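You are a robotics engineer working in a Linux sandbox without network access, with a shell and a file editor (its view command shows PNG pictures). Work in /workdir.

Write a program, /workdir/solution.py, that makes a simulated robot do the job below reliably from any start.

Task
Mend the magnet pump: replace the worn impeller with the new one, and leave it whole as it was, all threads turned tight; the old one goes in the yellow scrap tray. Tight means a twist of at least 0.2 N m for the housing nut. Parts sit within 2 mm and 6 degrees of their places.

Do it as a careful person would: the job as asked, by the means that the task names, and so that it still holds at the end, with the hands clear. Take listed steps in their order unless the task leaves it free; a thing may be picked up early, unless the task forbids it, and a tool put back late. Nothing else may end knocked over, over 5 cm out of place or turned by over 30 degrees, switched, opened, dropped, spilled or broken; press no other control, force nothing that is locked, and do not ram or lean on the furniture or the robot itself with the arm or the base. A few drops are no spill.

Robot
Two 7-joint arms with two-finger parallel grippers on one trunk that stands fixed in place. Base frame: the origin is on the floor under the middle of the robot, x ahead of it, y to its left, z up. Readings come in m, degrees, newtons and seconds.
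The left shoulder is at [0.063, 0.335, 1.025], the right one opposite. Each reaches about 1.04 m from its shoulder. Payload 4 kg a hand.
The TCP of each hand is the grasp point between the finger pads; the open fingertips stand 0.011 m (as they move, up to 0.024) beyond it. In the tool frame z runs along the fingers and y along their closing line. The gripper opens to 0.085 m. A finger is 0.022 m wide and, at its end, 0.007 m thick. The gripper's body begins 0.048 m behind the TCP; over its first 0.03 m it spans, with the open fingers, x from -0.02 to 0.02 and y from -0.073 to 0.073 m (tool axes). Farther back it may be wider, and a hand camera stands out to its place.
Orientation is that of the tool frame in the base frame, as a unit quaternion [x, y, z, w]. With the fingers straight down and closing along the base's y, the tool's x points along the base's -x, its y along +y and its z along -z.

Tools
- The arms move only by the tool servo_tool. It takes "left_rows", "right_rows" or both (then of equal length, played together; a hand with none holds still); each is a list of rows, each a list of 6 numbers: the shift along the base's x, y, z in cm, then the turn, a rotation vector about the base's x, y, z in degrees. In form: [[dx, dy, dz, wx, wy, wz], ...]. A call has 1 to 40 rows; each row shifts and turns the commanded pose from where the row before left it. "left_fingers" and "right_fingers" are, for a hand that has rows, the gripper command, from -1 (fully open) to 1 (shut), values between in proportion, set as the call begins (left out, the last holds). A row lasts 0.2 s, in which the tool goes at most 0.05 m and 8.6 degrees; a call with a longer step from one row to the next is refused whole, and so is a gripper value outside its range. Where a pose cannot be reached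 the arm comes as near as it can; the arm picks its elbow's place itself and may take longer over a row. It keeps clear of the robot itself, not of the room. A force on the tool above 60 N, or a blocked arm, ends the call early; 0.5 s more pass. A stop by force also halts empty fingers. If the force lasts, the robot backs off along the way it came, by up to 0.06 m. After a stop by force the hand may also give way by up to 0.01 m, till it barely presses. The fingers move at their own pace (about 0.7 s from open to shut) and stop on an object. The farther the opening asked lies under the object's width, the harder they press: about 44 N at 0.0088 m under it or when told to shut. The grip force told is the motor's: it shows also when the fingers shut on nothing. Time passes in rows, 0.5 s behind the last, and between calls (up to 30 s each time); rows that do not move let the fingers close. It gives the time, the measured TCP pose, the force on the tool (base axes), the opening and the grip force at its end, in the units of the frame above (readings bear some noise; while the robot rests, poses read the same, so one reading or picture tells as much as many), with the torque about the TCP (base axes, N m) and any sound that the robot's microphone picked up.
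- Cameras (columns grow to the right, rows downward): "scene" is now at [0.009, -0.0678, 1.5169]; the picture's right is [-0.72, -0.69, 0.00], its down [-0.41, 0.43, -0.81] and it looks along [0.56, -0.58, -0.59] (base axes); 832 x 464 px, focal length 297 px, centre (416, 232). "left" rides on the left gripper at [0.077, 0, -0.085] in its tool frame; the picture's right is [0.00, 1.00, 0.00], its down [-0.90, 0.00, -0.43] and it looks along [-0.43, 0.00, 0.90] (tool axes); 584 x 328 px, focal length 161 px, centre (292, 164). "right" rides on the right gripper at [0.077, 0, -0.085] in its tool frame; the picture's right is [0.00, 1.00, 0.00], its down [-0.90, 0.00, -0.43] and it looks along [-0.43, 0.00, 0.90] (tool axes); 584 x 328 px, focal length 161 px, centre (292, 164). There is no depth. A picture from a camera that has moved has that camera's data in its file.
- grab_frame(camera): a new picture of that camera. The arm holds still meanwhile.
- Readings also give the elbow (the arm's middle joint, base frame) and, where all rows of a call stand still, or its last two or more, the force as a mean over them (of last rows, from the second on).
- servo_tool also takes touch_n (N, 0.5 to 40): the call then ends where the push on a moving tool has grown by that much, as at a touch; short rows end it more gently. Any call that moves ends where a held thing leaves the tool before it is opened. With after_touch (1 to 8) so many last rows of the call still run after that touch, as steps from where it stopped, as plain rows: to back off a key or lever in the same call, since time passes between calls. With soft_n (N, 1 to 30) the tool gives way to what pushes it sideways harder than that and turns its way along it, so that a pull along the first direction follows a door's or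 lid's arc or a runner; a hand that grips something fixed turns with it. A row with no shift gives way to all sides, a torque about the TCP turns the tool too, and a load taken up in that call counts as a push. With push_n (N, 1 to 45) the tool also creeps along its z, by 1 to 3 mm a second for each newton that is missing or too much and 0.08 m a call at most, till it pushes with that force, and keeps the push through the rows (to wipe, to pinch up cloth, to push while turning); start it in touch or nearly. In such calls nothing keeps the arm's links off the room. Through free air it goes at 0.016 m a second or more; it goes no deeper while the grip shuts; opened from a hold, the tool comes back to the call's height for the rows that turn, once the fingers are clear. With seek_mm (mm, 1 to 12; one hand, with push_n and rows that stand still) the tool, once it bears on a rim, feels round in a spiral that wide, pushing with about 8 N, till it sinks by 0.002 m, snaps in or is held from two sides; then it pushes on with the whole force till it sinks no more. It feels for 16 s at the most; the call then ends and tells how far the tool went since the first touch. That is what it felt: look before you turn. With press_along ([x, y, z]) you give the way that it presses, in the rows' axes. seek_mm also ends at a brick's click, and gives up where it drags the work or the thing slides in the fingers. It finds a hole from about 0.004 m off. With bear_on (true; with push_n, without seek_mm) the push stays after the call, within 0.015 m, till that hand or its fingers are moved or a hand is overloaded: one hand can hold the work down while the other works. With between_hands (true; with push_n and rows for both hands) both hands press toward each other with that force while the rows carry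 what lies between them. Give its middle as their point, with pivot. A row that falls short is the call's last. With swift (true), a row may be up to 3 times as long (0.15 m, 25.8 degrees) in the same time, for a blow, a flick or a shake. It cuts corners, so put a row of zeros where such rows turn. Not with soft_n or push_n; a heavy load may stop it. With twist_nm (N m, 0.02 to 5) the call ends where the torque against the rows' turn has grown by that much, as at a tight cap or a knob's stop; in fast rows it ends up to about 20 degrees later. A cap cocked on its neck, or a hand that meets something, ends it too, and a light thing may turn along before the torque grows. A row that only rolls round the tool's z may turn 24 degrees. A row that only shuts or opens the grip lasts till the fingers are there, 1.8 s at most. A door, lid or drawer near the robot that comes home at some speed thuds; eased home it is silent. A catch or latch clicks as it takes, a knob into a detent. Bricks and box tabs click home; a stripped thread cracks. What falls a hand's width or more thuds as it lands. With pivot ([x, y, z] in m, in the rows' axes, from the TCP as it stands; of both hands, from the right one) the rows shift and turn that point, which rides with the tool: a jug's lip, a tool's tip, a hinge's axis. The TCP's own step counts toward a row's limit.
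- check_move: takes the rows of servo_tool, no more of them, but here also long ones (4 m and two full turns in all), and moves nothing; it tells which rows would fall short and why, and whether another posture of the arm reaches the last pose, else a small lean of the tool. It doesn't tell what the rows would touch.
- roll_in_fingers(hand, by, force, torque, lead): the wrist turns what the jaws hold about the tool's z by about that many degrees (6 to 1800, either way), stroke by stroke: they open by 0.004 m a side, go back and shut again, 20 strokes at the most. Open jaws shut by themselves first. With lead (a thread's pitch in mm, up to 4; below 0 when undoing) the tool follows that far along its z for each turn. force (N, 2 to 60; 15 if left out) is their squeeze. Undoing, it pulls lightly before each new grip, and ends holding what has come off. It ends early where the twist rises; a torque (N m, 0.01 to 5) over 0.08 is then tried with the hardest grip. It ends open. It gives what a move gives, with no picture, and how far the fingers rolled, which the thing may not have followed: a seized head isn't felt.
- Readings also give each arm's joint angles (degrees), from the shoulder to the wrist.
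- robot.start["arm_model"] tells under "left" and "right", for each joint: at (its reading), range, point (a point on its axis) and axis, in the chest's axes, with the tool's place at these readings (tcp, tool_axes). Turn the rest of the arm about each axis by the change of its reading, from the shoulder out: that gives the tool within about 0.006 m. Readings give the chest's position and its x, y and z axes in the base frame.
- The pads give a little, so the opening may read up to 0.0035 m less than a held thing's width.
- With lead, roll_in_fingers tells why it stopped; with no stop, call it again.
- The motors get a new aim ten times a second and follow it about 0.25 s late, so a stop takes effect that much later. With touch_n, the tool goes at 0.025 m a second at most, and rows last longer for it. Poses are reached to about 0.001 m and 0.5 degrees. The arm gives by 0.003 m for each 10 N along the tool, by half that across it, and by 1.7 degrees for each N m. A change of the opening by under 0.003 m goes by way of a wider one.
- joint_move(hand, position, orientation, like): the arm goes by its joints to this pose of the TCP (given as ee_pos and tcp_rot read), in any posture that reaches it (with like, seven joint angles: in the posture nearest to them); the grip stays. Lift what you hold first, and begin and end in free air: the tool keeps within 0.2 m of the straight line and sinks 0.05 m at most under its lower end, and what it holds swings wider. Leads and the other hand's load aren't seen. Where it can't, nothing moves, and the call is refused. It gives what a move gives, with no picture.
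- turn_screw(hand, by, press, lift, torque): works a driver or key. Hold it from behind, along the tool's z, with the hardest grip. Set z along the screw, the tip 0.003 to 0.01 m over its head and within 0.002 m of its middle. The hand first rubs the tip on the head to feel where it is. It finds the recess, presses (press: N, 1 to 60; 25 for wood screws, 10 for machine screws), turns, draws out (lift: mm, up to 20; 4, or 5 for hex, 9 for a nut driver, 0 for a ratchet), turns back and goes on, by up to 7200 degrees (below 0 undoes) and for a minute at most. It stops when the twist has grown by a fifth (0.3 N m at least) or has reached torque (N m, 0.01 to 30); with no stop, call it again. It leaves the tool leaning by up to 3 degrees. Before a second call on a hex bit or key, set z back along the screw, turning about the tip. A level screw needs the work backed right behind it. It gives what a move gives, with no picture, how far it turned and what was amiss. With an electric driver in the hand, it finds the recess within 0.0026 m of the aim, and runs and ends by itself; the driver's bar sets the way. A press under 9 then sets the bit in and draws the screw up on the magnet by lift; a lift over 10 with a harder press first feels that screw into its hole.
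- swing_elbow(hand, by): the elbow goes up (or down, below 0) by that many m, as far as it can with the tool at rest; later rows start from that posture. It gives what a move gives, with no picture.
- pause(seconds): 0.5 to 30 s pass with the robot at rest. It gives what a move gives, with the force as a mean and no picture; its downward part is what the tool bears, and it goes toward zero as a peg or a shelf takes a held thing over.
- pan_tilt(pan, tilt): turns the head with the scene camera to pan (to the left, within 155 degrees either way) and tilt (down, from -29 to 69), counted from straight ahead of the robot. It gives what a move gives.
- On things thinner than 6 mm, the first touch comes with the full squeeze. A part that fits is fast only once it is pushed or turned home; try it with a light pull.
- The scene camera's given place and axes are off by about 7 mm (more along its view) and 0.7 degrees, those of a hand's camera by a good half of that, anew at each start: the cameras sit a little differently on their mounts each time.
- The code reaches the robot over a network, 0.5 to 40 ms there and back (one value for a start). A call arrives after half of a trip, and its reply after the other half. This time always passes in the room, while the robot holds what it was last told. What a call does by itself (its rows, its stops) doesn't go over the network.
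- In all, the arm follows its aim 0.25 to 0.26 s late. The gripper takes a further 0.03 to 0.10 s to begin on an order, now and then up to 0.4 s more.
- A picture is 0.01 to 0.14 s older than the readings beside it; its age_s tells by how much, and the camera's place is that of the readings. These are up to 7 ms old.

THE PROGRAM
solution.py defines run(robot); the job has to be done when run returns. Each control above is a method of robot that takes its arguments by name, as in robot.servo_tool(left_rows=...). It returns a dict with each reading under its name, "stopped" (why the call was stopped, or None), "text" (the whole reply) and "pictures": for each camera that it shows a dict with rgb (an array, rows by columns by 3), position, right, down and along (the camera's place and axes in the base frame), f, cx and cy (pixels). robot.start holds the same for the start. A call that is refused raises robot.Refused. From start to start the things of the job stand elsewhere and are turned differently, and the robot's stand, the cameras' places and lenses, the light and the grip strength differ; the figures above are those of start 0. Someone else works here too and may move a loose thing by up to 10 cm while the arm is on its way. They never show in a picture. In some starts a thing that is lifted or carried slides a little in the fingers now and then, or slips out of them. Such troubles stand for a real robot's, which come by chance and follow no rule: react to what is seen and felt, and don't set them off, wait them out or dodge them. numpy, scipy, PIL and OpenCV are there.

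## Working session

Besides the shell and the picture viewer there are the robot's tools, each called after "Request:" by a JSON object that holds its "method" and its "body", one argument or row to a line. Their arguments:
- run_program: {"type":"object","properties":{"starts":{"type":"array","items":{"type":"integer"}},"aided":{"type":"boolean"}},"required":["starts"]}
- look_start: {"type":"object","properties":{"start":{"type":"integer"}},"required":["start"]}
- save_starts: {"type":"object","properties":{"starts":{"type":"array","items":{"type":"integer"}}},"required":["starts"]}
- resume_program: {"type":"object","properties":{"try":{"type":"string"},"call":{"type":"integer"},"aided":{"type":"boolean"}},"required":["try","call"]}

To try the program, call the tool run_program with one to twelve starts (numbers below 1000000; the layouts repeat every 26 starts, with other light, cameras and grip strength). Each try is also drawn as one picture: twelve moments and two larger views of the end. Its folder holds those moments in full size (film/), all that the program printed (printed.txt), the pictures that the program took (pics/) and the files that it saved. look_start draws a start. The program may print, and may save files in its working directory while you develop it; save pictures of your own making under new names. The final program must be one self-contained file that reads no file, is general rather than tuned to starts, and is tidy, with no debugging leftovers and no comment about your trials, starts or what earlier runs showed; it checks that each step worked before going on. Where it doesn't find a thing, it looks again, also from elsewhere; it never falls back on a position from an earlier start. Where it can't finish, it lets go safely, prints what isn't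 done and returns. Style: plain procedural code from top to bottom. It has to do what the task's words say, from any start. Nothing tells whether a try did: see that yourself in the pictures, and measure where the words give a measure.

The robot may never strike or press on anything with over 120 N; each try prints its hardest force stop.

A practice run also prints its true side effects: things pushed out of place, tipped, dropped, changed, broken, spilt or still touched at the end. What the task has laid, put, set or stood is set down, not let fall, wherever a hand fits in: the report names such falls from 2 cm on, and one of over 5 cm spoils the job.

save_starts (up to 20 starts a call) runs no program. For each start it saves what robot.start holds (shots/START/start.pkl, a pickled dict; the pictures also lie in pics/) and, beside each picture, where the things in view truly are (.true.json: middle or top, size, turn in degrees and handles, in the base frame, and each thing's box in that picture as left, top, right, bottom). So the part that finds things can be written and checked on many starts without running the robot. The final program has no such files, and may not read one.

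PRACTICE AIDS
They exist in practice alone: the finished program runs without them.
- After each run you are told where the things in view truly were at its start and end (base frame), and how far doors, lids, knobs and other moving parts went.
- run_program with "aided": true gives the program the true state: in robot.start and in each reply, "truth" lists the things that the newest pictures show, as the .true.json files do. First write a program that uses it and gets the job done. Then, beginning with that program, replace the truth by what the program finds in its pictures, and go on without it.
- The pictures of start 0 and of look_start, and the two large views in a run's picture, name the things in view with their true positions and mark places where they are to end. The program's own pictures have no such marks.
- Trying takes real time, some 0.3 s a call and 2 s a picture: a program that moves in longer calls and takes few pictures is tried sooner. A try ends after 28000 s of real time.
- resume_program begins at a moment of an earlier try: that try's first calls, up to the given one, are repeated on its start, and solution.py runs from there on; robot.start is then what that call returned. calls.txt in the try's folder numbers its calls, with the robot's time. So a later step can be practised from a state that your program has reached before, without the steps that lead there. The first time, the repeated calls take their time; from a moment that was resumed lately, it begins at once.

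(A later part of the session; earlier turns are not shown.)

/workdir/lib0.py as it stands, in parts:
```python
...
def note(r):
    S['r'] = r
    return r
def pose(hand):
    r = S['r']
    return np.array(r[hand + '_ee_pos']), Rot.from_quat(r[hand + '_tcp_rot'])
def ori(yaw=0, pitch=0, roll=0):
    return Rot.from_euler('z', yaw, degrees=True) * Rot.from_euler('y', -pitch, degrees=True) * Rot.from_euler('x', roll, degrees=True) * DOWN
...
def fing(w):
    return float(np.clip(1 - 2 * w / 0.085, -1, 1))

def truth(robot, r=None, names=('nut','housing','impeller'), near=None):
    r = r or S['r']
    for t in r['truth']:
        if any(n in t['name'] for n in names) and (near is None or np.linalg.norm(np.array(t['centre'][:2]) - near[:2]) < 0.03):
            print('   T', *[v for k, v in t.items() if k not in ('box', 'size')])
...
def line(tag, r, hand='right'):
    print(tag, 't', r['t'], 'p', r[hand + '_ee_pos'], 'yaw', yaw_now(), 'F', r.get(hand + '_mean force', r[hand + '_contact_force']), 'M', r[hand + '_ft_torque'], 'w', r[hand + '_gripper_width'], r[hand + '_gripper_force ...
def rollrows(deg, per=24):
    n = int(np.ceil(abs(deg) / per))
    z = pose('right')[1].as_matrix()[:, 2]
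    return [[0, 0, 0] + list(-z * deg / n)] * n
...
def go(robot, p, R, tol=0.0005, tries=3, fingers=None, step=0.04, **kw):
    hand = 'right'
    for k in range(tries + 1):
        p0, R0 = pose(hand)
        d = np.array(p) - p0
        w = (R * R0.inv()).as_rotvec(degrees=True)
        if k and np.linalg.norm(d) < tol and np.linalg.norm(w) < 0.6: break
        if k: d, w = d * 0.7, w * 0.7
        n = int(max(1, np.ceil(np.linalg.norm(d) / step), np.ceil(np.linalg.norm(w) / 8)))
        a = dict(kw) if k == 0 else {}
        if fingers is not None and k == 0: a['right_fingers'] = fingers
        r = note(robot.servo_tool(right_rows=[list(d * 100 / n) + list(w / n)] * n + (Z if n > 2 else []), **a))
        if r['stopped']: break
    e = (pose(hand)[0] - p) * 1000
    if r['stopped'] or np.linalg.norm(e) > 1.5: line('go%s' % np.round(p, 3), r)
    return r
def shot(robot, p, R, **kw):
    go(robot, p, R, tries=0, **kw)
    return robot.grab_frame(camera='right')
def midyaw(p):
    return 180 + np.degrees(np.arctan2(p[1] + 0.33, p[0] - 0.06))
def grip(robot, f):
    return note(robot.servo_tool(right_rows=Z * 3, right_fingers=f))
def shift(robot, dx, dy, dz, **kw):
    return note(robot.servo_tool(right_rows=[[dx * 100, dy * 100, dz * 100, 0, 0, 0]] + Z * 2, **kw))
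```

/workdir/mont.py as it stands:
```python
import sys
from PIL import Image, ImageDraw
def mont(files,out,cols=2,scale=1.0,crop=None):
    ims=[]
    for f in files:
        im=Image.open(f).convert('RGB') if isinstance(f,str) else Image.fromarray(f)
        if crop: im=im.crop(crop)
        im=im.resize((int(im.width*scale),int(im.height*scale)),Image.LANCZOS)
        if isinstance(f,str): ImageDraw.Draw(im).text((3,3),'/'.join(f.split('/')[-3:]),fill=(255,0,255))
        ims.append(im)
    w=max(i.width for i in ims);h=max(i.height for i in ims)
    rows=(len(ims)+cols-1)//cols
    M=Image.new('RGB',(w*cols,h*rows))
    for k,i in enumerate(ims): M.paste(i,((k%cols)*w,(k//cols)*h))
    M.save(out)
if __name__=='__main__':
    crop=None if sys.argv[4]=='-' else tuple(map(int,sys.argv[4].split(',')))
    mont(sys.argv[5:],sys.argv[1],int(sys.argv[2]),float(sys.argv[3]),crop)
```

View /workdir/pics/a.png

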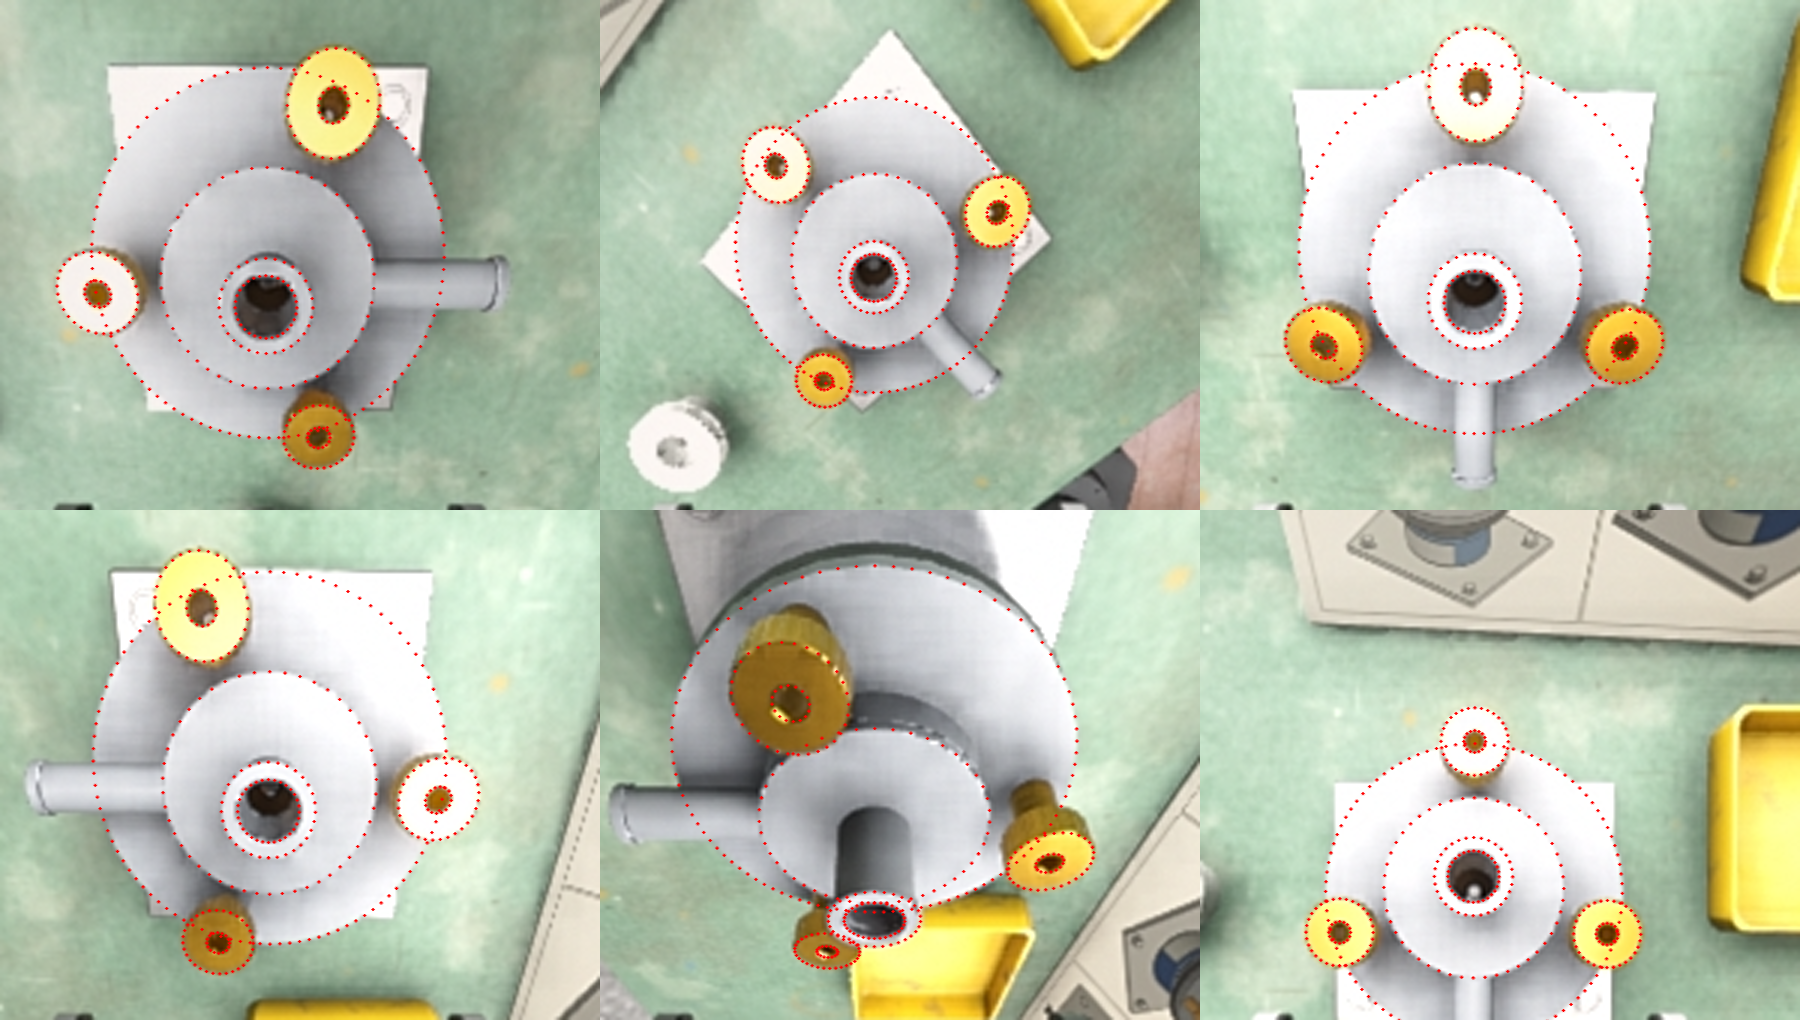

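```bash
cd /workdir; cat lib0.py > solution.py; cat >> solution.py <<'E'
def run(robot):
    note(robot.start) if 'right_ee_pos' in robot.start else note(robot.pause(seconds=0.5))
    h = 'right'
    C = np.array([0.71, -0.16, 0.0])
    R = ori(180)
    go(robot, C + [0, 0, 0.88], R, tries=0, fingers=fing(0.04))
    go(robot, C + [0, 0, 0.838], R, touch_n=5)
    line('grip', grip(robot, 1))
    for k in range(5):
        line('up', shift(robot, 0, 0, 0.003 if k < 3 else 0.01, touch_n=15))
    truth(robot, robot.grab_frame(camera=h), ('pump',))
    go(robot, C + [0, 0, 0.90], R, tries=0)
    go(robot, [0.6, -0.5, 0.90], R, tries=0)
    line('air', go(robot, [0.6, -0.5, 0.79], R))
    truth(robot, robot.grab_frame(camera=h), ('pump',))
    line('down', go(robot, [0.6, -0.5, 0.77], R, tries=0, touch_n=3, step=0.002))
    line('open', grip(robot, fing(0.062)))
    go(robot, [0.6, -0.5, 0.88], R, tries=0)
    truth(robot, shot(robot, [0.55, -0.5, 0.83], R), ('pump',))
    go(robot, [0.55, -0.4, 0.88], R, tries=0)
    for yaw, back, z, pitch in ((120, .05, .86, 0), (180, .0, .85, 20)):
        a = np.radians(yaw)
        truth(robot, shot(robot, C + [back * np.cos(a), back * np.sin(a), z], ori(yaw, pitch)), ('worn',))
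    go(robot, C + [0, 0, 0.85], R, tries=0)
    go(robot, C + [0, 0, 0.810], R, touch_n=5)
    line('grip', grip(robot, 1))
    for k in range(9):
        line('up', shift(robot, 0, 0, 0.003 if k < 4 else 0.01, touch_n=25))
    truth(robot, robot.grab_frame(camera=h), ('worn',))
    go(robot, [0.71, -0.3, 0.88], R, tries=0)
    go(robot, [0.75, -0.35, 0.86], R, tries=0)
    go(robot, [0.75, -0.35, 0.79], R)
    robot.grab_frame(camera=h)
    line('down', go(robot, [0.75, -0.35, 0.77], R, tries=0, touch_n=3, step=0.002))
    line('open', grip(robot, fing(0.066)))
    go(robot, [0.75, -0.35, 0.85], R, tries=0)
    truth(robot, shot(robot, [0.70, -0.35, 0.85], R), ('worn',))
    for yaw, back, z, pitch in ((90, .05, .85, 0), (180, .06, .85, 0), (270, .05, .85, 0), (180, .0, .84, 20), (90, .0, .84, 35)):
        a = np.radians(yaw)
        shot(robot, C + [back * np.cos(a), back * np.sin(a), z], ori(yaw, pitch))
    go(robot, C + [-0.03, 0, 0.88], R, tries=0)
E
```

```text
(no output)
```

Request:
{"method": "resume_program", "body": {
  "try": "009_start3",
  "call": 144,
  "aided": true
}}

```text
start 3: the program ran to its end; ended at 465 s after 68 calls; force stops 0; side effects: none; picture: runs/010_start3/film.png
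truly, at the start (base frame, m): new impeller middle [0.714, -0.003, 0.747], turned 51.0 degrees; pump housing middle [0.702, -0.16, 0.813], turned -90.0 degrees; housing nut middle [0.76, -0.16, 0.805], turned -90.0 degrees; housing nut middle [0.693, -0.113, 0.805], turned -90.0 degrees; housing nut middle [0.693, -0.207, 0.805], turned -90.0 degrees; yellow scrap tray top [0.75, -0.35, 0.729], turned -90.0 degrees; crown ring middle [0.575, 0.2, 0.734], turned -90.0 degrees; tailing jaw middle [0.67, 0.205, 0.739], turned -90.0 degrees; line feeder middle [0.59, 0.307, 0.759], turned -90.0 degrees; drive shaft middle [0.59, 0.38, 0.799], turned -90.0 degrees; winch drum middle [0.805, 0.195, 0.765], turned -90.0 degrees; winch parts block middle [0.59, 0.39, 0.748], turned -90.0 degrees
truly, at the end (base frame, m): new impeller middle [0.714, -0.003, 0.747], turned 51.0 degrees; pump housing middle [0.593, -0.499, 0.753], turned -90.0 degrees; housing nut middle [0.561, -0.341, 0.739], turned -34.0 degrees; housing nut middle [0.561, -0.2, 0.739], turned -39.0 degrees; housing nut middle [0.56, -0.271, 0.739], turned -33.0 degrees; worn impeller middle [0.75, -0.351, 0.751], turned -90.0 degrees; yellow scrap tray top [0.75, -0.35, 0.729], turned -90.0 degrees; scrap tray middle [0.75, -0.35, 0.74], turned -90.0 degrees; leaflet middle [0.946, -0.285, 0.858], turned -92.0 degrees; crown ring middle [0.575, 0.2, 0.734], turned -90.0 degrees; tailing jaw middle [0.67, 0.205, 0.739], turned -90.0 degrees; line feeder middle [0.59, 0.307, 0.759], turned -90.0 degrees; winch drum middle [0.805, 0.195, 0.765], turned -90.0 degrees; drive shaft middle [0.59, 0.38, 0.799], turned -90.0 degrees; winch parts block middle [0.59, 0.39, 0.748], turned -90.0 degrees
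-0.16, -1.43] M [-0.01, 0.0, -0.03] w 0.0519 43.2 j7 -26.5 
up t 431.3 p [0.7092, -0.1595, 0.8165] yaw 179.9 F [-0.15, 0.06, -1.01] M [-0.03, 0.02, 0.02] w 0.0519 43.5 j7 -26.5 
up t 432.4 p [0.7093, -0.1596, 0.8196] yaw 179.9 F [-0.06, 0.19, -0.87] M [-0.01, 0.02, 0.0] w 0.0519 43.5 j7 -26.4 
up t 433.5 p [0.7092, -0.1594, 0.8223] yaw 179.9 F [-0.15, 0.12, -1.19] M [-0.01, 0.02, 0.01] w 0.0519 43.4 j7 -26.4 
up t 434.9 p [0.7096, -0.1596, 0.8324] yaw 179.9 F [-0.24, 0.34, -1.02] M [0.01, -0.02, 0.01] w 0.0519 43.8 j7 -26.0 
up t 436.2 p [0.7095, -0.1597, 0.842] yaw 179.9 F [0.11, 0.01, -1.23] M [0.0, 0.0, -0.01] w 0.0519 43.3 j7 -25.8 
up t 437.5 p [0.71, -0.16, 0.8528] yaw 179.9 F [0.05, -0.16, -0.84] M [0.01, -0.03, -0.01] w 0.0519 43.2 j7 -25.4 
up t 438.8 p [0.71, -0.1601, 0.8621] yaw 179.9 F [0.11, 0.41, -1.09] M [0.0, 0.03, 0.0] w 0.0519 43.5 j7 -25.2 
up t 440.1 p [0.7099, -0.1596, 0.8723] yaw 179.9 F [0.24, -0.16, -1.25] M [-0.03, -0.01, 0.01] w 0.0519 43.3 j7 -24.9 
   T worn impeller [0.711, -0.159, 0.841] -90.0 0 [0.819, 0.863]
go[ 0.75 -0.35  0.77] t 447.8 p [0.7495, -0.3507, 0.7827] yaw -180.0 F [0.4, -0.4, 0.8] M [0.02, 0.0, 0.01] w 0.0519 43.0 j7 -9.2 stopped in row 7 (right hand): the force on the tool changed by as much as was asked; the commanded pose now lies on the row's line, as far along as the tool got
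down t 447.8 p [0.7495, -0.3507, 0.7827] yaw -180.0 F [0.4, -0.4, 0.8] M [0.02, 0.0, 0.01] w 0.0519 43.0 j7 -9.2 stopped in row 7 (right hand): the force on the tool changed by as much as was asked; the commanded pose now lies on the row's line, as far along as the tool got
open t 449.1 p [0.7485, -0.3505, 0.7828] yaw -180.0 F [-0.02, -0.01, 0.06] M [0.04, -0.03, -0.01] w 0.0658 0.0 j7 -9.4 
   T worn impeller [0.75, -0.351, 0.751] -90.0 0 [0.729, 0.773]
go[ 0.71 -0.11  0.85] t 454.2 p [0.7114, -0.1093, 0.849] yaw 90.2 F [0.2, -0.3, 0.4] M [0.0, -0.02, 0.01] w 0.0658 0.1 j7 -111.9 
go[ 0.71 -0.16  0.84] t 462.6 p [0.7087, -0.1844, 0.8453] yaw -136.2 F [-1.0, 0.0, 0.0] M [-0.01, -0.02, 0.03] w 0.0658 0.0 j7 29.2  right hand out of reach, approached as far as the arm can: row 7 (row 7: joint 4 at its end (1 is at the shoulder); short by 0.004 m and 6.0 degrees)
go[ 0.71 -0.16  0.84] t 463.3 p [0.707, -0.1841, 0.8448] yaw -138.2 F [-0.6, 0.6, 0.5] M [0.02, 0.02, 0.01] w 0.0658 0.1 j7 26.6  right hand out of reach, approached as far as the arm can: row 1 (row 1: joint 4 at its end (1 is at the shoulder); short by 0.002 m and 6.0 degrees)
```

```bash
cd /workdir; D=$(ls -d runs/* | tail -1); cat $D/printed.txt | cut -c1-150 | head -24; python3 mont.py pics/a.png 4 1.7 160,0,440,250 $(ls $D/pics/*right.png | tail -13)
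```

```text
grip t 396.8 p [0.7095, -0.1601, 0.838] yaw -179.8 F [0.09, -0.12, 0.18] M [0.0, 0.03, 0.01] w 0.0235 44.0 j7 -28.7 
up t 398.0 p [0.7098, -0.1601, 0.8406] yaw -179.8 F [0.12, -0.24, -1.29] M [0.02, 0.0, -0.03] w 0.0235 43.4 j7 -28.6 
up t 399.1 p [0.7094, -0.16, 0.8447] yaw -179.8 F [-0.05, 0.06, -1.1] M [0.01, 0.0, 0.01] w 0.0235 43.8 j7 -28.4 
up t 400.2 p [0.7098, -0.1598, 0.8473] yaw -179.8 F [0.44, -0.13, -1.13] M [-0.03, 0.01, 0.05] w 0.0235 43.7 j7 -28.3 
up t 401.5 p [0.7097, -0.1599, 0.8574] yaw -179.8 F [-0.2, -0.01, -1.14] M [0.0, 0.0, 0.02] w 0.0235 44.2 j7 -28.5 
up t 402.9 p [0.7098, -0.1597, 0.8676] yaw -179.8 F [-0.2, -0.29, -1.08] M [-0.02, 0.0, 0.0] w 0.0235 43.6 j7 -28.1 
   T pump housing [0.703, -0.16, 0.843] -90.0 0 [0.815, 0.871]
air t 409.9 p [0.6, -0.5, 0.7893] yaw 179.8 F [-0.7, 0.0, -1.7] M [-0.03, -0.01, 0.0] w 0.0235 43.5 j7 -10.6 
   T pump housing [0.593, -0.5, 0.765] -91.0 0 [0.736, 0.793]
go[ 0.6  -0.5   0.77] t 412.2 p [0.6002, -0.4993, 0.7781] yaw -179.7 F [0.2, 0.5, 0.7] M [0.1, 0.01, 0.01] w 0.0235 43.9 j7 -10.5 stopped in row 8 (ri
down t 412.2 p [0.6002, -0.4993, 0.7781] yaw -179.7 F [0.2, 0.5, 0.7] M [0.1, 0.01, 0.01] w 0.0235 43.9 j7 -10.5 stopped in row 8 (right hand): the fo
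open t 413.7 p [0.6002, -0.4994, 0.7781] yaw -179.7 F [-0.01, -0.16, 0.2] M [-0.01, 0.0, 0.02] w 0.0622 0.0 j7 -10.5 
go[ 0.55 -0.5   0.83] t 415.9 p [0.5502, -0.4998, 0.8283] yaw 179.8 F [-0.2, 0.4, 0.1] M [0.01, -0.05, 0.01] w 0.0622 0.0 j7 -10.3 
   T pump housing [0.593, -0.499, 0.753] -90.0 0 [0.725, 0.781]
go[ 0.55 -0.4   0.88] t 417.3 p [0.5488, -0.4003, 0.8819] yaw -179.7 F [0.1, -0.7, -0.1] M [0.0, 0.0, 0.0] w 0.0622 0.0 j7 -19.7 
go[ 0.685 -0.117  0.86 ] t 419.6 p [0.6853, -0.115, 0.8604] yaw 120.0 F [-0.3, 0.1, 1.2] M [0.0, 0.0, 0.01] w 0.0622 0.1 j7 -89.2 
   T worn impeller [0.71, -0.16, 0.779] -90.0 0 [0.757, 0.801]
go[ 0.71 -0.16  0.85] t 421.6 p [0.6979, -0.1448, 0.8528] yaw 156.7 F [0.6, 0.3, 0.7] M [-0.01, -0.03, -0.01] w 0.0622 0.0 j7 -39.3  right hand out of
   T worn impeller [0.71, -0.16, 0.779] -90.0 0 [0.757, 0.801]
grip t 429.0 p [0.7094, -0.1596, 0.8107] yaw 179.9 F [-0.01, -0.22, -0.04] M [-0.03, -0.02, 0.02] w 0.0519 43.5 j7 -26.6 
up t 430.2 p [0.7092, -0.1597, 0.8134] yaw 179.9 F [-0.08, -0.16, -1.43] M [-0.01, 0.0, -0.03] w 0.0519 43.2 j7 -26.5 
up t 431.3 p [0.7092, -0.1595, 0.8165] yaw 179.9 F [-0.15, 0.06, -1.01] M [-0.03, 0.02, 0.02] w 0.0519 43.5 j7 -26.5 
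up t 432.4 p [0.7093, -0.1596, 0.8196] yaw 179.9 F [-0.06, 0.19, -0.87] M [-0.01, 0.02, 0.0] w 0.0519 43.5 j7 -26.4 
up t 433.5 p [0.7092, -0.1594, 0.8223] yaw 179.9 F [-0.15, 0.12, -1.19] M [-0.01, 0.02, 0.01] w 0.0519 43.4 j7 -26.4 
```

View /workdir/pics/a.png

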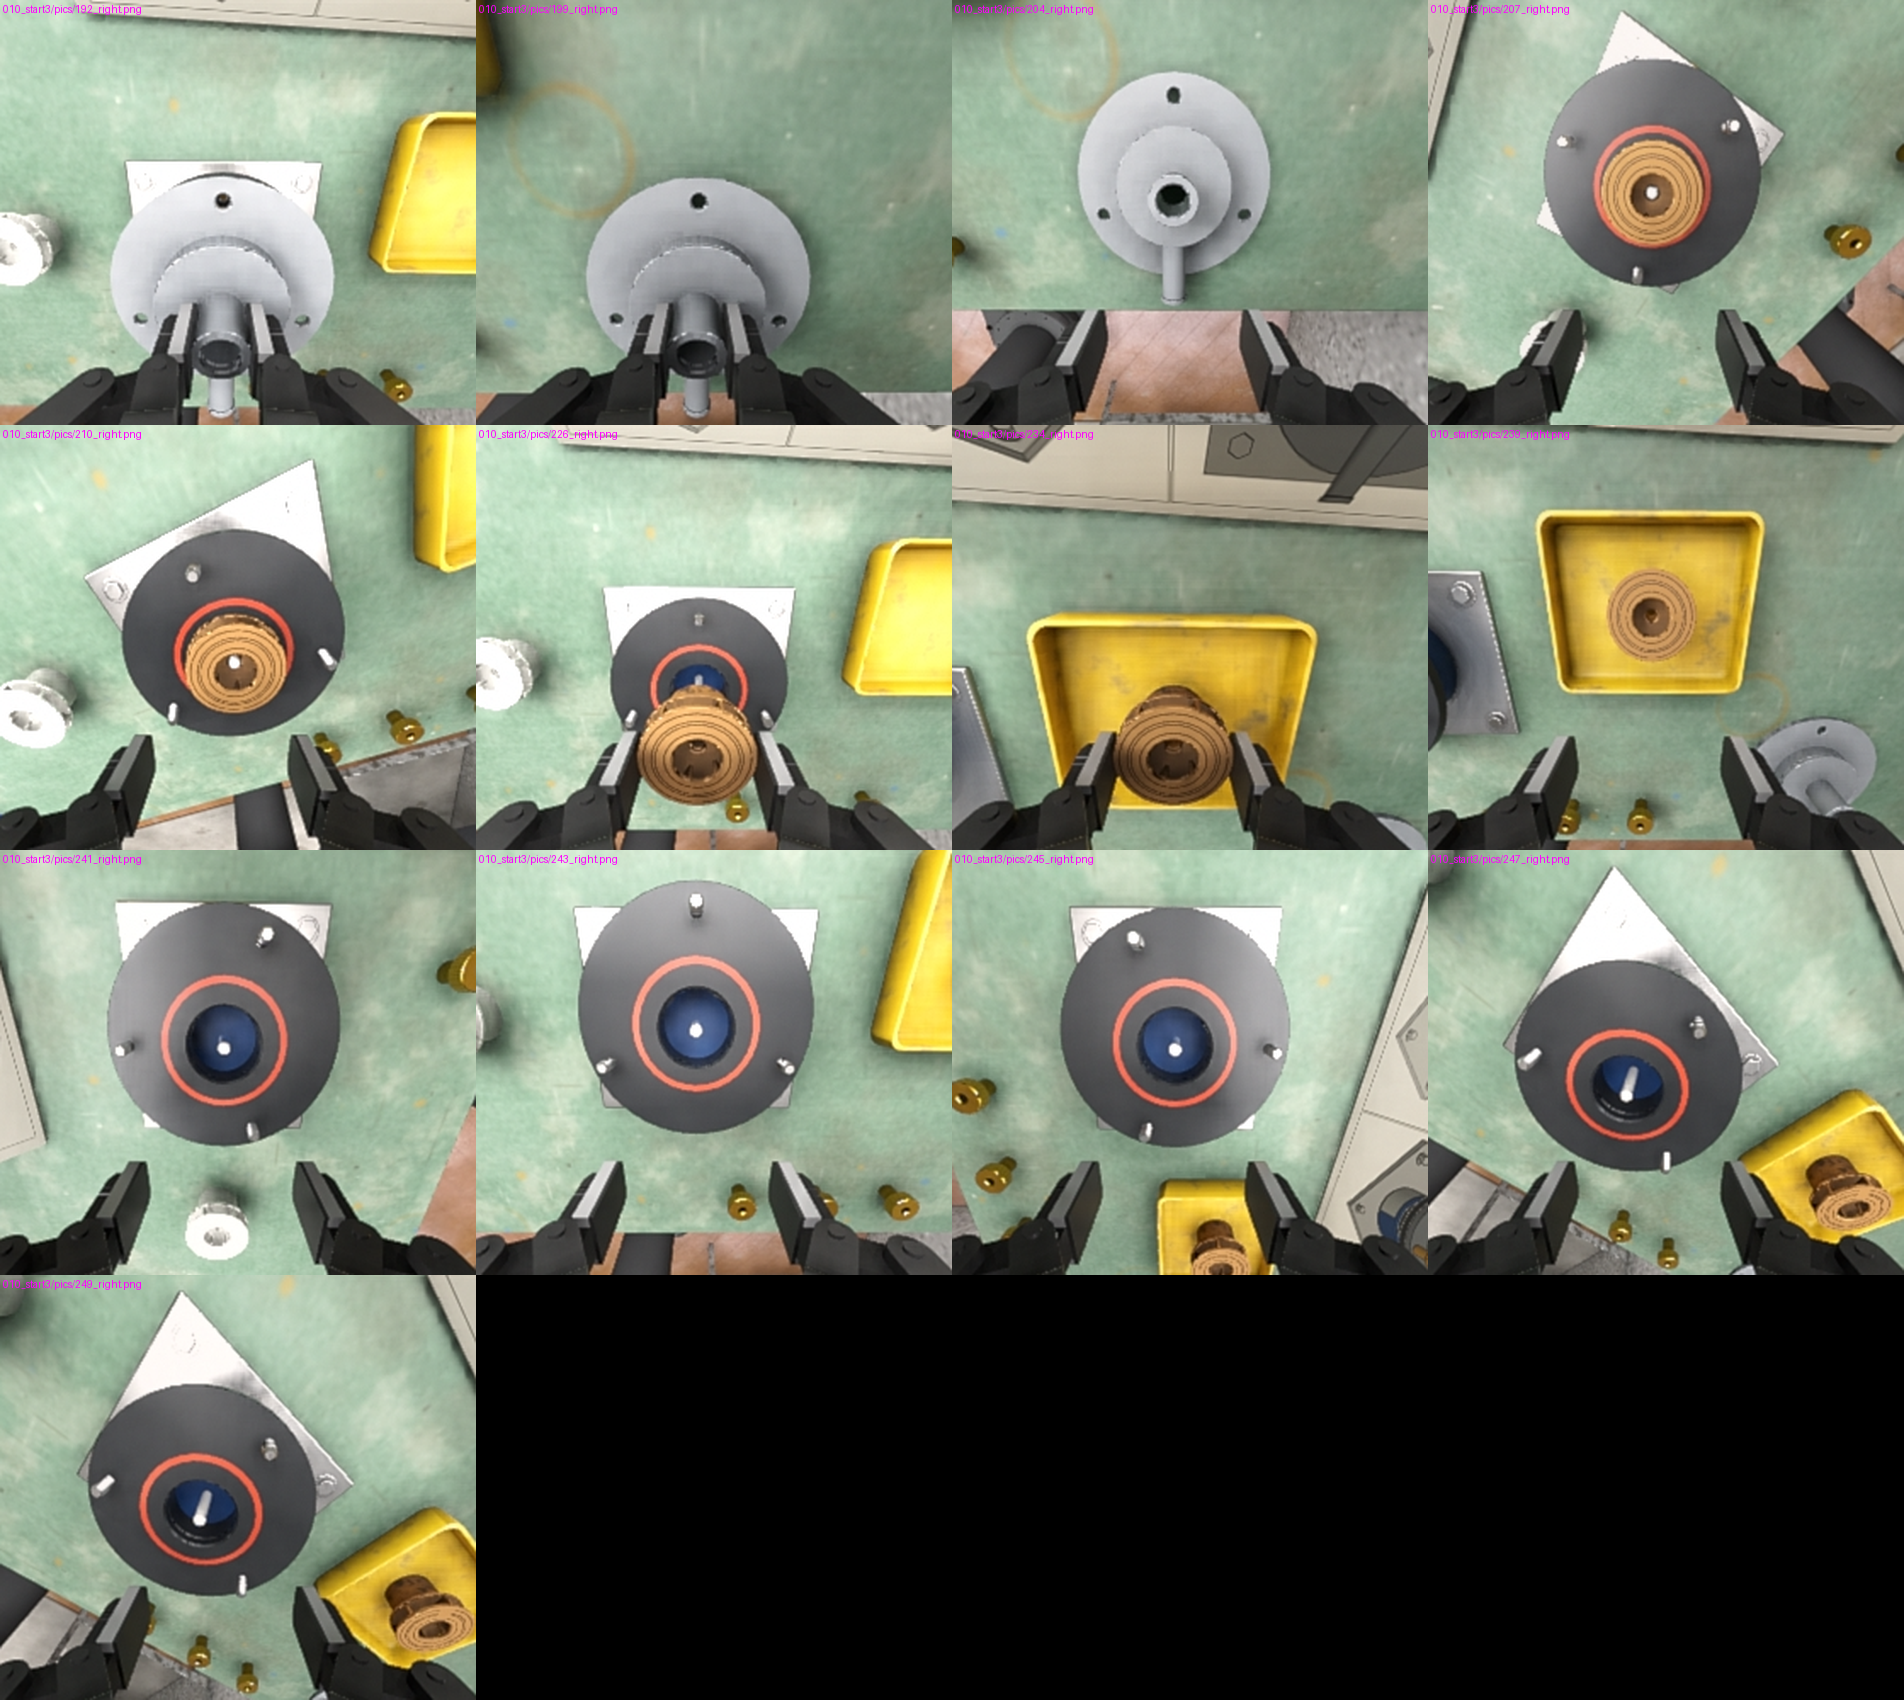

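```bash
cd /workdir; tail -12 runs/010_start3/calls.txt | tr '\n' ';'; python3 - <<'E'
s=open('lib0.py').read()
s=s.replace("r['stopped'] or ''","(r['stopped'] or '')[29:70]").replace("np.linalg.norm(e) > 1.5","np.linalg.norm(e) > 3").replace("if r['stopped'] or np.linalg.norm(e) > 3","if not r['stopped'] and np.linalg.norm(e) > 3")
s=s.replace("if 'sound' in l or 'heard' in l or 'reach' in l","if not l.startswith(('left_', 'right_', 'chest', 'head ', 't:', 'right joints', 'stopped'))")
open('lib0.py','w').write(s)
E
cat lib0.py > solution.py; cat >> solution.py <<'E'
def run(robot):
    note(robot.start) if 'right_ee_pos' in robot.start else note(robot.pause(seconds=0.5))
    h = 'right'
    C = np.array([0.71, -0.16, 0.0])
    I = np.array([0.714, -0.003, 0])
    R = ori(205, -12)
    go(robot, C + [-0.03, 0.03, 0.88], R, tries=0, fingers=fing(0.066))
    shot(robot, I + [-0.07, -0.03, 0.84], R)
    go(robot, I + [0, 0, 0.82], R, tries=0)
    go(robot, I + [0, 0, 0.777], R, touch_n=5)
    line('grip', grip(robot, 1))
    go(robot, I + [0, 0, 0.84], R, tries=0)
    go(robot, I + [-0.01, -0.04, 0.87], R, tries=0)
    go(robot, C + [0, 0, 0.86], R, tries=0)
    truth(robot, robot.grab_frame(camera=h), ('new',))
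    for dx, dy in ((0.0012, 0), (0, 0.0025), (-0.0025, 0), (0, 0)):
        go(robot, C + [dx, dy, 0.848], R, tol=0.0004)
        truth(robot, None, ('new',))
        line('imp %s %s' % (dx, dy), go(robot, C + [dx, dy, 0.804], R, tries=0, touch_n=6, step=0.003))
        truth(robot, None, ('new',))
        if dx or dy: go(robot, [*pose(h)[0][:2], 0.848], R, tries=0)
    line('open', grip(robot, fing(0.066)))
    go(robot, C + [0, 0, 0.87], R, tries=0)
    R = ori(180)
    truth(robot, shot(robot, C + [-0.06, 0, 0.86], R), ('new',))
    H = np.array([0.601, -0.499, 0])
    go(robot, H + [0, 0, 0.86], R, tries=0, fingers=fing(0.04))
    go(robot, H + [0, 0, 0.778], R, touch_n=5)
    grip(robot, 1)
    go(robot, H + [0, 0, 0.88], R, tries=0)
    go(robot, C + [0, 0, 0.88], R, tries=0)
    for dx, dy, a in ((0.0012, 0, 0), (0, 0.0022, 0), (0, 0, 2), (0, 0, 4), (0, 0, 0)):
        R = ori(180 + a)
        go(robot, C + [dx, dy, 0.862], R, tol=0.0004)
        truth(robot, None, ('pump',))
        line('hou %s %s %s' % (dx, dy, a), go(robot, C + [dx, dy, 0.833], R, tries=0, touch_n=6, step=0.003))
        truth(robot, None, ('pump',))
        if dx or dy or a: go(robot, [*pose(h)[0][:2], 0.862], R, tries=0)
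    line('open', grip(robot, fing(0.04)))
    go(robot, C + [0, 0, 0.88], R, tries=0)
    N = np.array([0.56, -0.271, 0])
    go(robot, N + [0, 0, 0.86], ori(280), tries=0)
    go(robot, N + [0, 0, 0.766], ori(280), touch_n=5)
    grip(robot, 1)
    go(robot, N + [0, 0, 0.87], ori(280), tries=0)
    P = C + [0.05 * np.cos(np.radians(-110)), 0.05 * np.sin(np.radians(-110)), 0]
    R = ori(midyaw(P) + 96)
    go(robot, P + [0, 0, 0.87], R, tries=0)
    robot.grab_frame(camera=h)
    for dx, dy in ((0.001, 0), (0, 0.002), (0.003, 0), (0, 0)):
        go(robot, P + [dx, dy, 0.85], R, tol=0.0004)
        line('nut %s %s' % (dx, dy), go(robot, P + [dx, dy, 0.833], R, tries=0, touch_n=4, step=0.002))
        truth(robot, None, ('nut',), P)
        if dx or dy: go(robot, [*pose(h)[0][:2], 0.85], R, tries=0)
    shift(robot, 0, 0, -0.001)
    for k in range(16):
        r = note(robot.servo_tool(right_rows=Z * 2 + rollrows(-192), right_fingers=1 if k == 0 else fing(0.021), twist_nm=0.12))
        line('in%d' % k, r); truth(robot, None, ('nut',), P)
        if r['stopped']: break
        rows = Z * 2 + rollrows(192)
        rows[1] = [0, 0, -0.053, 0, 0, 0]
        note(robot.servo_tool(right_rows=rows, right_fingers=fing(0.035)))
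    line('hard', grip(robot, 1))
    for k in range(10):
        r = note(robot.servo_tool(right_rows=rollrows(-4, 2) + Z * 3))
        line('tight', r); truth(robot, None, ('nut',), P)
E
```

```text
201 451.1 s grab_frame;202 454.2 s servo_tool;203 454.3 s grab_frame;204 457.4 s servo_tool;205 457.4 s grab_frame;206 460.5 s servo_tool;207 460.6 s grab_frame;208 462.6 s servo_tool;209 462.6 s grab_frame;210 463.3 s servo_tool;211 463.4 s grab_frame;212 465.5 s servo_tool;
```

Request:
{"method": "resume_program", "body": {
  "try": "010_start3",
  "call": 206,
  "aided": true
}}

```text
start 3: the program ran to its end; ended at 718 s after 151 calls; force stops 0; side effects: none; picture: runs/011_start3/film.png
truly, at the start (base frame, m): new impeller middle [0.714, -0.003, 0.747], turned 51.0 degrees; pump housing middle [0.702, -0.16, 0.813], turned -90.0 degrees; housing nut middle [0.76, -0.16, 0.805], turned -90.0 degrees; housing nut middle [0.693, -0.113, 0.805], turned -90.0 degrees; housing nut middle [0.693, -0.207, 0.805], turned -90.0 degrees; yellow scrap tray top [0.75, -0.35, 0.729], turned -90.0 degrees; crown ring middle [0.575, 0.2, 0.734], turned -90.0 degrees; tailing jaw middle [0.67, 0.205, 0.739], turned -90.0 degrees; line feeder middle [0.59, 0.307, 0.759], turned -90.0 degrees; drive shaft middle [0.59, 0.38, 0.799], turned -90.0 degrees; winch drum middle [0.805, 0.195, 0.765], turned -90.0 degrees; winch parts block middle [0.59, 0.39, 0.748], turned -90.0 degrees
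truly, at the end (base frame, m): new impeller middle [0.71, -0.159, 0.779], turned 40.0 degrees; pump housing middle [0.592, -0.18, 0.779], turned -38.0 degrees; housing nut middle [0.561, -0.341, 0.739], turned -34.0 degrees; housing nut middle [0.557, -0.201, 0.739], turned -39.0 degrees; housing nut middle [0.627, -0.264, 0.736], turned 59.0 degrees; worn impeller middle [0.75, -0.351, 0.751], turned -90.0 degrees; yellow scrap tray top [0.75, -0.35, 0.729], turned -90.0 degrees; scrap tray middle [0.75, -0.35, 0.74], turned -90.0 degrees; leaflet middle [0.946, -0.285, 0.858], turned -92.0 degrees; crown ring middle [0.575, 0.2, 0.734], turned -90.0 degrees; tailing jaw middle [0.67, 0.205, 0.739], turned -90.0 degrees; line feeder middle [0.59, 0.307, 0.759], turned -90.0 degrees; drive shaft middle [0.59, 0.38, 0.799], turned -90.0 degrees; winch drum middle [0.805, 0.195, 0.765], turned -90.0 degrees; winch parts block middle [0.59, 0.39, 0.748], turned -90.0 degrees
.3 p [0.6925, -0.2071, 0.8289] yaw 94.8 F [-0.6, -0.3, -0.7] M [0.02, -0.03, 0.02] w 0.0208 0.0 j7 -67.4 
in6 t 631.7 p [0.692, -0.207, 0.8283] yaw 94.9 F [-0.3, -0.4, 0.6] M [-0.04, 0.01, 0.01] w 0.0205 0.1 j7 -66.8 
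in7 t 639.0 p [0.692, -0.2079, 0.828] yaw 95.1 F [-0.2, 0.0, 0.4] M [0.02, 0.03, 0.01] w 0.0206 0.1 j7 -66.4 
in8 t 646.2 p [0.6927, -0.2073, 0.8274] yaw 94.7 F [-0.2, -0.8, 0.4] M [0.01, 0.01, 0.02] w 0.0203 0.1 j7 -66.8 
in9 t 653.4 p [0.6924, -0.2067, 0.827] yaw 94.9 F [0.3, 0.0, -1.0] M [0.0, 0.01, 0.01] w 0.0202 0.1 j7 -66.4 
in10 t 660.9 p [0.6925, -0.208, 0.8263] yaw 94.8 F [-0.2, 0.5, -0.4] M [-0.02, -0.02, 0.04] w 0.0204 0.1 j7 -66.5 
in11 t 668.2 p [0.6922, -0.2069, 0.8261] yaw 95.0 F [0.8, -0.7, -0.2] M [-0.02, 0.0, 0.0] w 0.0202 0.0 j7 -66.1 
in12 t 676.0 p [0.6924, -0.2078, 0.8256] yaw 94.9 F [0.1, 0.8, 0.3] M [-0.01, 0.03, 0.04] w 0.0205 0.1 j7 -65.2 
in13 t 683.2 p [0.6926, -0.2079, 0.8245] yaw 94.8 F [0.6, 0.5, 0.3] M [0.01, 0.02, -0.01] w 0.0202 0.2 j7 -64.9 
in14 t 690.4 p [0.6926, -0.2075, 0.8246] yaw 95.0 F [0.7, 0.5, -0.1] M [-0.01, -0.02, -0.03] w 0.0205 0.0 j7 -64.5 
in15 t 697.6 p [0.6921, -0.2073, 0.8239] yaw 94.8 F [-0.5, 0.7, -0.4] M [-0.01, 0.0, 0.02] w 0.0203 0.1 j7 -64.9 
hard t 702.9 p [0.6928, -0.2077, 0.8241] yaw -72.9 F [-0.06, -0.34, 1.4] M [-0.02, -0.02, -0.02] w 0.0 35.4 j7 67.2 
tight t 704.4 p [0.6918, -0.2076, 0.8239] yaw -76.9 F [0.44, 0.23, 2.54] M [0.0, -0.03, 0.0] w 0.0 35.2 j7 63.5 
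tight t 706.0 p [0.6918, -0.2076, 0.8239] yaw -80.7 F [0.49, -0.46, 3.31] M [-0.03, -0.01, 0.0] w 0.0 35.3 j7 59.7 
tight t 707.5 p [0.6919, -0.2075, 0.8239] yaw -84.8 F [0.46, -0.32, 3.16] M [-0.03, -0.05, -0.03] w 0.0 35.7 j7 55.8 
tight t 709.0 p [0.6921, -0.2074, 0.8239] yaw -88.9 F [0.06, -0.7, 3.13] M [-0.01, 0.01, 0.02] w 0.0 35.5 j7 52.2 
tight t 710.5 p [0.692, -0.2075, 0.824] yaw -92.6 F [1.01, -0.34, 2.98] M [0.0, -0.03, 0.0] w 0.0 35.3 j7 48.6 
tight t 712.0 p [0.6924, -0.2084, 0.8238] yaw -96.8 F [0.07, 0.35, 0.6] M [0.01, 0.01, 0.01] w 0.0 35.1 j7 44.5 
tight t 713.6 p [0.6924, -0.2074, 0.8242] yaw -100.9 F [-0.57, -0.09, 1.9] M [-0.02, 0.01, -0.02] w 0.0 35.8 j7 40.3 
tight t 715.1 p [0.692, -0.2074, 0.8239] yaw -104.8 F [1.14, -0.21, 2.38] M [0.0, 0.0, 0.0] w 0.0 35.4 j7 36.7 
tight t 716.6 p [0.692, -0.2075, 0.8239] yaw -109.0 F [0.22, -0.08, 3.12] M [0.01, 0.02, -0.02] w 0.0 35.2 j7 33.1 
tight t 718.1 p [0.692, -0.2076, 0.8239] yaw -113.0 F [0.04, -0.02, 3.16] M [0.03, -0.02, 0.0] w 0.0 35.5 j7 29.2
```

```bash
cd /workdir; D=$(ls -d runs/* | tail -1); cat $D/printed.txt | cut -c1-190 | grep -v 'T housing nut \[0.693, -0.207, 0.80[5-9]' | head -64
```

```text
grip t 471.2 p [0.7138, -0.0028, 0.7772] yaw -155.0 F [-0.15, 0.05, 0.14] M [0.03, -0.02, -0.02] w 0.0518 42.4 j7 -18.0 
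   T new impeller [0.71, -0.16, 0.83] 50.0 0 [0.808, 0.852]
   T new impeller [0.711, -0.16, 0.817] 51.0 0 [0.795, 0.84]
imp 0.0012 0 t 478.9 p [0.7104, -0.1601, 0.8408] yaw -155.0 F [0.1, 0.3, -2.1] M [0.0, 0.04, -0.01] w 0.0518 43.3 j7 -9.3 : the force on the tool changed by as muc
   T new impeller [0.711, -0.16, 0.811] 51.0 0 [0.789, 0.833]
   T new impeller [0.71, -0.157, 0.817] 51.0 0 [0.795, 0.839]
imp 0 0.0025 t 484.0 p [0.7103, -0.1582, 0.8425] yaw -155.0 F [-0.9, -0.9, 1.1] M [-0.04, 0.05, -0.01] w 0.0518 43.7 j7 -9.3 : the force on the tool changed by as muc
   T new impeller [0.711, -0.158, 0.812] 51.0 0 [0.79, 0.834]
   T new impeller [0.707, -0.16, 0.817] 51.0 0 [0.795, 0.84]
imp -0.0025 0 t 491.6 p [0.7088, -0.16, 0.8094] yaw -154.9 F [0.3, -0.6, 0.3] M [0.01, -0.02, -0.03] w 0.0518 43.6 j7 -10.4 ): the force on the tool changed by as mu
   T new impeller [0.709, -0.16, 0.779] 50.0 0 [0.757, 0.801]
   T new impeller [0.711, -0.16, 0.817] 50.0 1 [0.795, 0.84]
imp 0 0 t 496.9 p [0.7103, -0.1599, 0.8414] yaw -155.1 F [-0.3, -0.4, 0.4] M [0.0, 0.04, 0.01] w 0.0518 42.5 j7 -8.6 : the force on the tool changed by as muc
   T new impeller [0.711, -0.16, 0.811] 50.0 1 [0.789, 0.834]
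open t 498.2 p [0.7103, -0.16, 0.8414] yaw -155.1 F [-0.2, 0.04, -0.12] M [0.0, 0.03, -0.01] w 0.0659 0.1 j7 -8.4 
   T new impeller [0.71, -0.16, 0.779] 48.0 0 [0.757, 0.801]
   T pump housing [0.704, -0.16, 0.837] -94.0 0 [0.809, 0.865]
hou 0.0012 0 0 t 519.7 p [0.7114, -0.1593, 0.853] yaw -180.0 F [0.0, -0.7, -0.4] M [0.06, 0.0, -0.03] w 0.0239 44.2 j7 -25.1 : the force on the tool changed by as muc
   T pump housing [0.703, -0.159, 0.828] -94.0 0 [0.8, 0.856]
   T pump housing [0.702, -0.157, 0.837] -94.0 0 [0.808, 0.865]
hou 0 0.0022 0 t 525.1 p [0.711, -0.1575, 0.8527] yaw -180.0 F [-0.2, 0.2, 1.3] M [0.0, 0.04, 0.04] w 0.0239 43.8 j7 -25.2 : the force on the tool changed by as muc
   T pump housing [0.702, -0.157, 0.828] -94.0 1 [0.799, 0.857]
   T pump housing [0.702, -0.16, 0.838] -92.0 1 [0.809, 0.867]
hou 0 0 2 t 530.8 p [0.7102, -0.1599, 0.8518] yaw -177.4 F [0.3, 0.4, 1.2] M [0.03, 0.01, 0.1] w 0.0239 43.9 j7 -22.5 : the force on the tool changed by as muc
   T pump housing [0.702, -0.16, 0.827] -92.0 0 [0.799, 0.855]
   T pump housing [0.701, -0.16, 0.837] -90.0 0 [0.809, 0.865]
hou 0 0 4 t 535.9 p [0.7102, -0.1603, 0.8382] yaw -176.2 F [-1.0, -0.4, 0.4] M [0.03, -0.01, -0.01] w 0.0239 43.5 j7 -21.4 ): the force on the tool changed by as mu
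   T pump housing [0.702, -0.16, 0.813] -91.0 0 [0.785, 0.841]
   T pump housing [0.702, -0.159, 0.838] -94.0 0 [0.809, 0.866]
hou 0 0 0 t 541.8 p [0.7102, -0.1593, 0.8529] yaw -179.8 F [-0.6, 0.1, 0.7] M [0.01, -0.07, -0.03] w 0.0239 44.1 j7 -24.6 : the force on the tool changed by as muc
   T pump housing [0.702, -0.159, 0.828] -94.0 0 [0.8, 0.856]
open t 543.1 p [0.7095, -0.1593, 0.8531] yaw -179.8 F [-0.19, -0.02, 0.12] M [0.01, 0.0, -0.05] w 0.0397 0.0 j7 -24.7 
nut 0.001 0 t 563.3 p [0.6935, -0.2065, 0.8319] yaw -73.2 F [-0.5, -0.4, -0.6] M [-0.02, 0.0, 0.01] w 0.0 35.4 j7 75.0 
nut 0 0.002 t 569.5 p [0.6925, -0.2051, 0.8331] yaw -72.9 F [-0.2, -1.1, -0.8] M [0.01, -0.02, -0.01] w 0.0 35.2 j7 75.1 
nut 0.003 0 t 575.0 p [0.6957, -0.2073, 0.8333] yaw -72.9 F [0.1, 0.9, -0.5] M [-0.01, -0.01, -0.04] w 0.0 35.3 j7 75.9 
nut 0 0 t 581.4 p [0.6925, -0.2082, 0.8323] yaw -72.9 F [0.9, 0.4, 0.1] M [-0.02, 0.05, 0.0] w 0.0 35.1 j7 75.1 
in0 t 586.1 p [0.6926, -0.2074, 0.8314] yaw 94.6 F [-0.6, 0.0, -1.0] M [0.02, 0.01, 0.01] w 0.0 35.5 j7 -71.8 
in1 t 594.5 p [0.692, -0.2072, 0.8312] yaw 94.8 F [0.2, -0.3, 1.5] M [0.01, 0.01, 0.02] w 0.0205 0.1 j7 -68.9 
in2 t 601.9 p [0.692, -0.2071, 0.8305] yaw 94.6 F [1.4, -0.6, 0.5] M [-0.01, 0.01, 0.02] w 0.0204 0.3 j7 -68.7 
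in3 t 609.7 p [0.6927, -0.2074, 0.8304] yaw 94.8 F [-0.5, 0.0, 2.3] M [0.01, 0.02, -0.01] w 0.021 0.1 j7 -68.2 
in4 t 617.1 p [0.6923, -0.2077, 0.8291] yaw 95.0 F [0.6, 0.4, 0.9] M [0.04, 0.0, -0.01] w 0.0207 0.1 j7 -67.6 
in5 t 624.3 p [0.6925, -0.2071, 0.8289] yaw 94.8 F [-0.6, -0.3, -0.7] M [0.02, -0.03, 0.02] w 0.0208 0.0 j7 -67.4 
in6 t 631.7 p [0.692, -0.207, 0.8283] yaw 94.9 F [-0.3, -0.4, 0.6] M [-0.04, 0.01, 0.01] w 0.0205 0.1 j7 -66.8 
in7 t 639.0 p [0.692, -0.2079, 0.828] yaw 95.1 F [-0.2, 0.0, 0.4] M [0.02, 0.03, 0.01] w 0.0206 0.1 j7 -66.4 
in8 t 646.2 p [0.6927, -0.2073, 0.8274] yaw 94.7 F [-0.2, -0.8, 0.4] M [0.01, 0.01, 0.02] w 0.0203 0.1 j7 -66.8 
in9 t 653.4 p [0.6924, -0.2067, 0.827] yaw 94.9 F [0.3, 0.0, -1.0] M [0.0, 0.01, 0.01] w 0.0202 0.1 j7 -66.4 
in10 t 660.9 p [0.6925, -0.208, 0.8263] yaw 94.8 F [-0.2, 0.5, -0.4] M [-0.02, -0.02, 0.04] w 0.0204 0.1 j7 -66.5 
in11 t 668.2 p [0.6922, -0.2069, 0.8261] yaw 95.0 F [0.8, -0.7, -0.2] M [-0.02, 0.0, 0.0] w 0.0202 0.0 j7 -66.1 
in12 t 676.0 p [0.6924, -0.2078, 0.8256] yaw 94.9 F [0.1, 0.8, 0.3] M [-0.01, 0.03, 0.04] w 0.0205 0.1 j7 -65.2 
in13 t 683.2 p [0.6926, -0.2079, 0.8245] yaw 94.8 F [0.6, 0.5, 0.3] M [0.01, 0.02, -0.01] w 0.0202 0.2 j7 -64.9 
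in14 t 690.4 p [0.6926, -0.2075, 0.8246] yaw 95.0 F [0.7, 0.5, -0.1] M [-0.01, -0.02, -0.03] w 0.0205 0.0 j7 -64.5 
in15 t 697.6 p [0.6921, -0.2073, 0.8239] yaw 94.8 F [-0.5, 0.7, -0.4] M [-0.01, 0.0, 0.02] w 0.0203 0.1 j7 -64.9 
hard t 702.9 p [0.6928, -0.2077, 0.8241] yaw -72.9 F [-0.06, -0.34, 1.4] M [-0.02, -0.02, -0.02] w 0.0 35.4 j7 67.2 
tight t 704.4 p [0.6918, -0.2076, 0.8239] yaw -76.9 F [0.44, 0.23, 2.54] M [0.0, -0.03, 0.0] w 0.0 35.2 j7 63.5 
tight t 706.0 p [0.6918, -0.2076, 0.8239] yaw -80.7 F [0.49, -0.46, 3.31] M [-0.03, -0.01, 0.0] w 0.0 35.3 j7 59.7 
tight t 707.5 p [0.6919, -0.2075, 0.8239] yaw -84.8 F [0.46, -0.32, 3.16] M [-0.03, -0.05, -0.03] w 0.0 35.7 j7 55.8 
tight t 709.0 p [0.6921, -0.2074, 0.8239] yaw -88.9 F [0.06, -0.7, 3.13] M [-0.01, 0.01, 0.02] w 0.0 35.5 j7 52.2 
tight t 710.5 p [0.692, -0.2075, 0.824] yaw -92.6 F [1.01, -0.34, 2.98] M [0.0, -0.03, 0.0] w 0.0 35.3 j7 48.6 
tight t 712.0 p [0.6924, -0.2084, 0.8238] yaw -96.8 F [0.07, 0.35, 0.6] M [0.01, 0.01, 0.01] w 0.0 35.1 j7 44.5 
tight t 713.6 p [0.6924, -0.2074, 0.8242] yaw -100.9 F [-0.57, -0.09, 1.9] M [-0.02, 0.01, -0.02] w 0.0 35.8 j7 40.3 
tight t 715.1 p [0.692, -0.2074, 0.8239] yaw -104.8 F [1.14, -0.21, 2.38] M [0.0, 0.0, 0.0] w 0.0 35.4 j7 36.7 
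tight t 716.6 p [0.692, -0.2075, 0.8239] yaw -109.0 F [0.22, -0.08, 3.12] M [0.01, 0.02, -0.02] w 0.0 35.2 j7 33.1 
tight t 718.1 p [0.692, -0.2076, 0.8239] yaw -113.0 F [0.04, -0.02, 3.16] M [0.03, -0.02, 0.0] w 0.0 35.5 j7 29.2 
```

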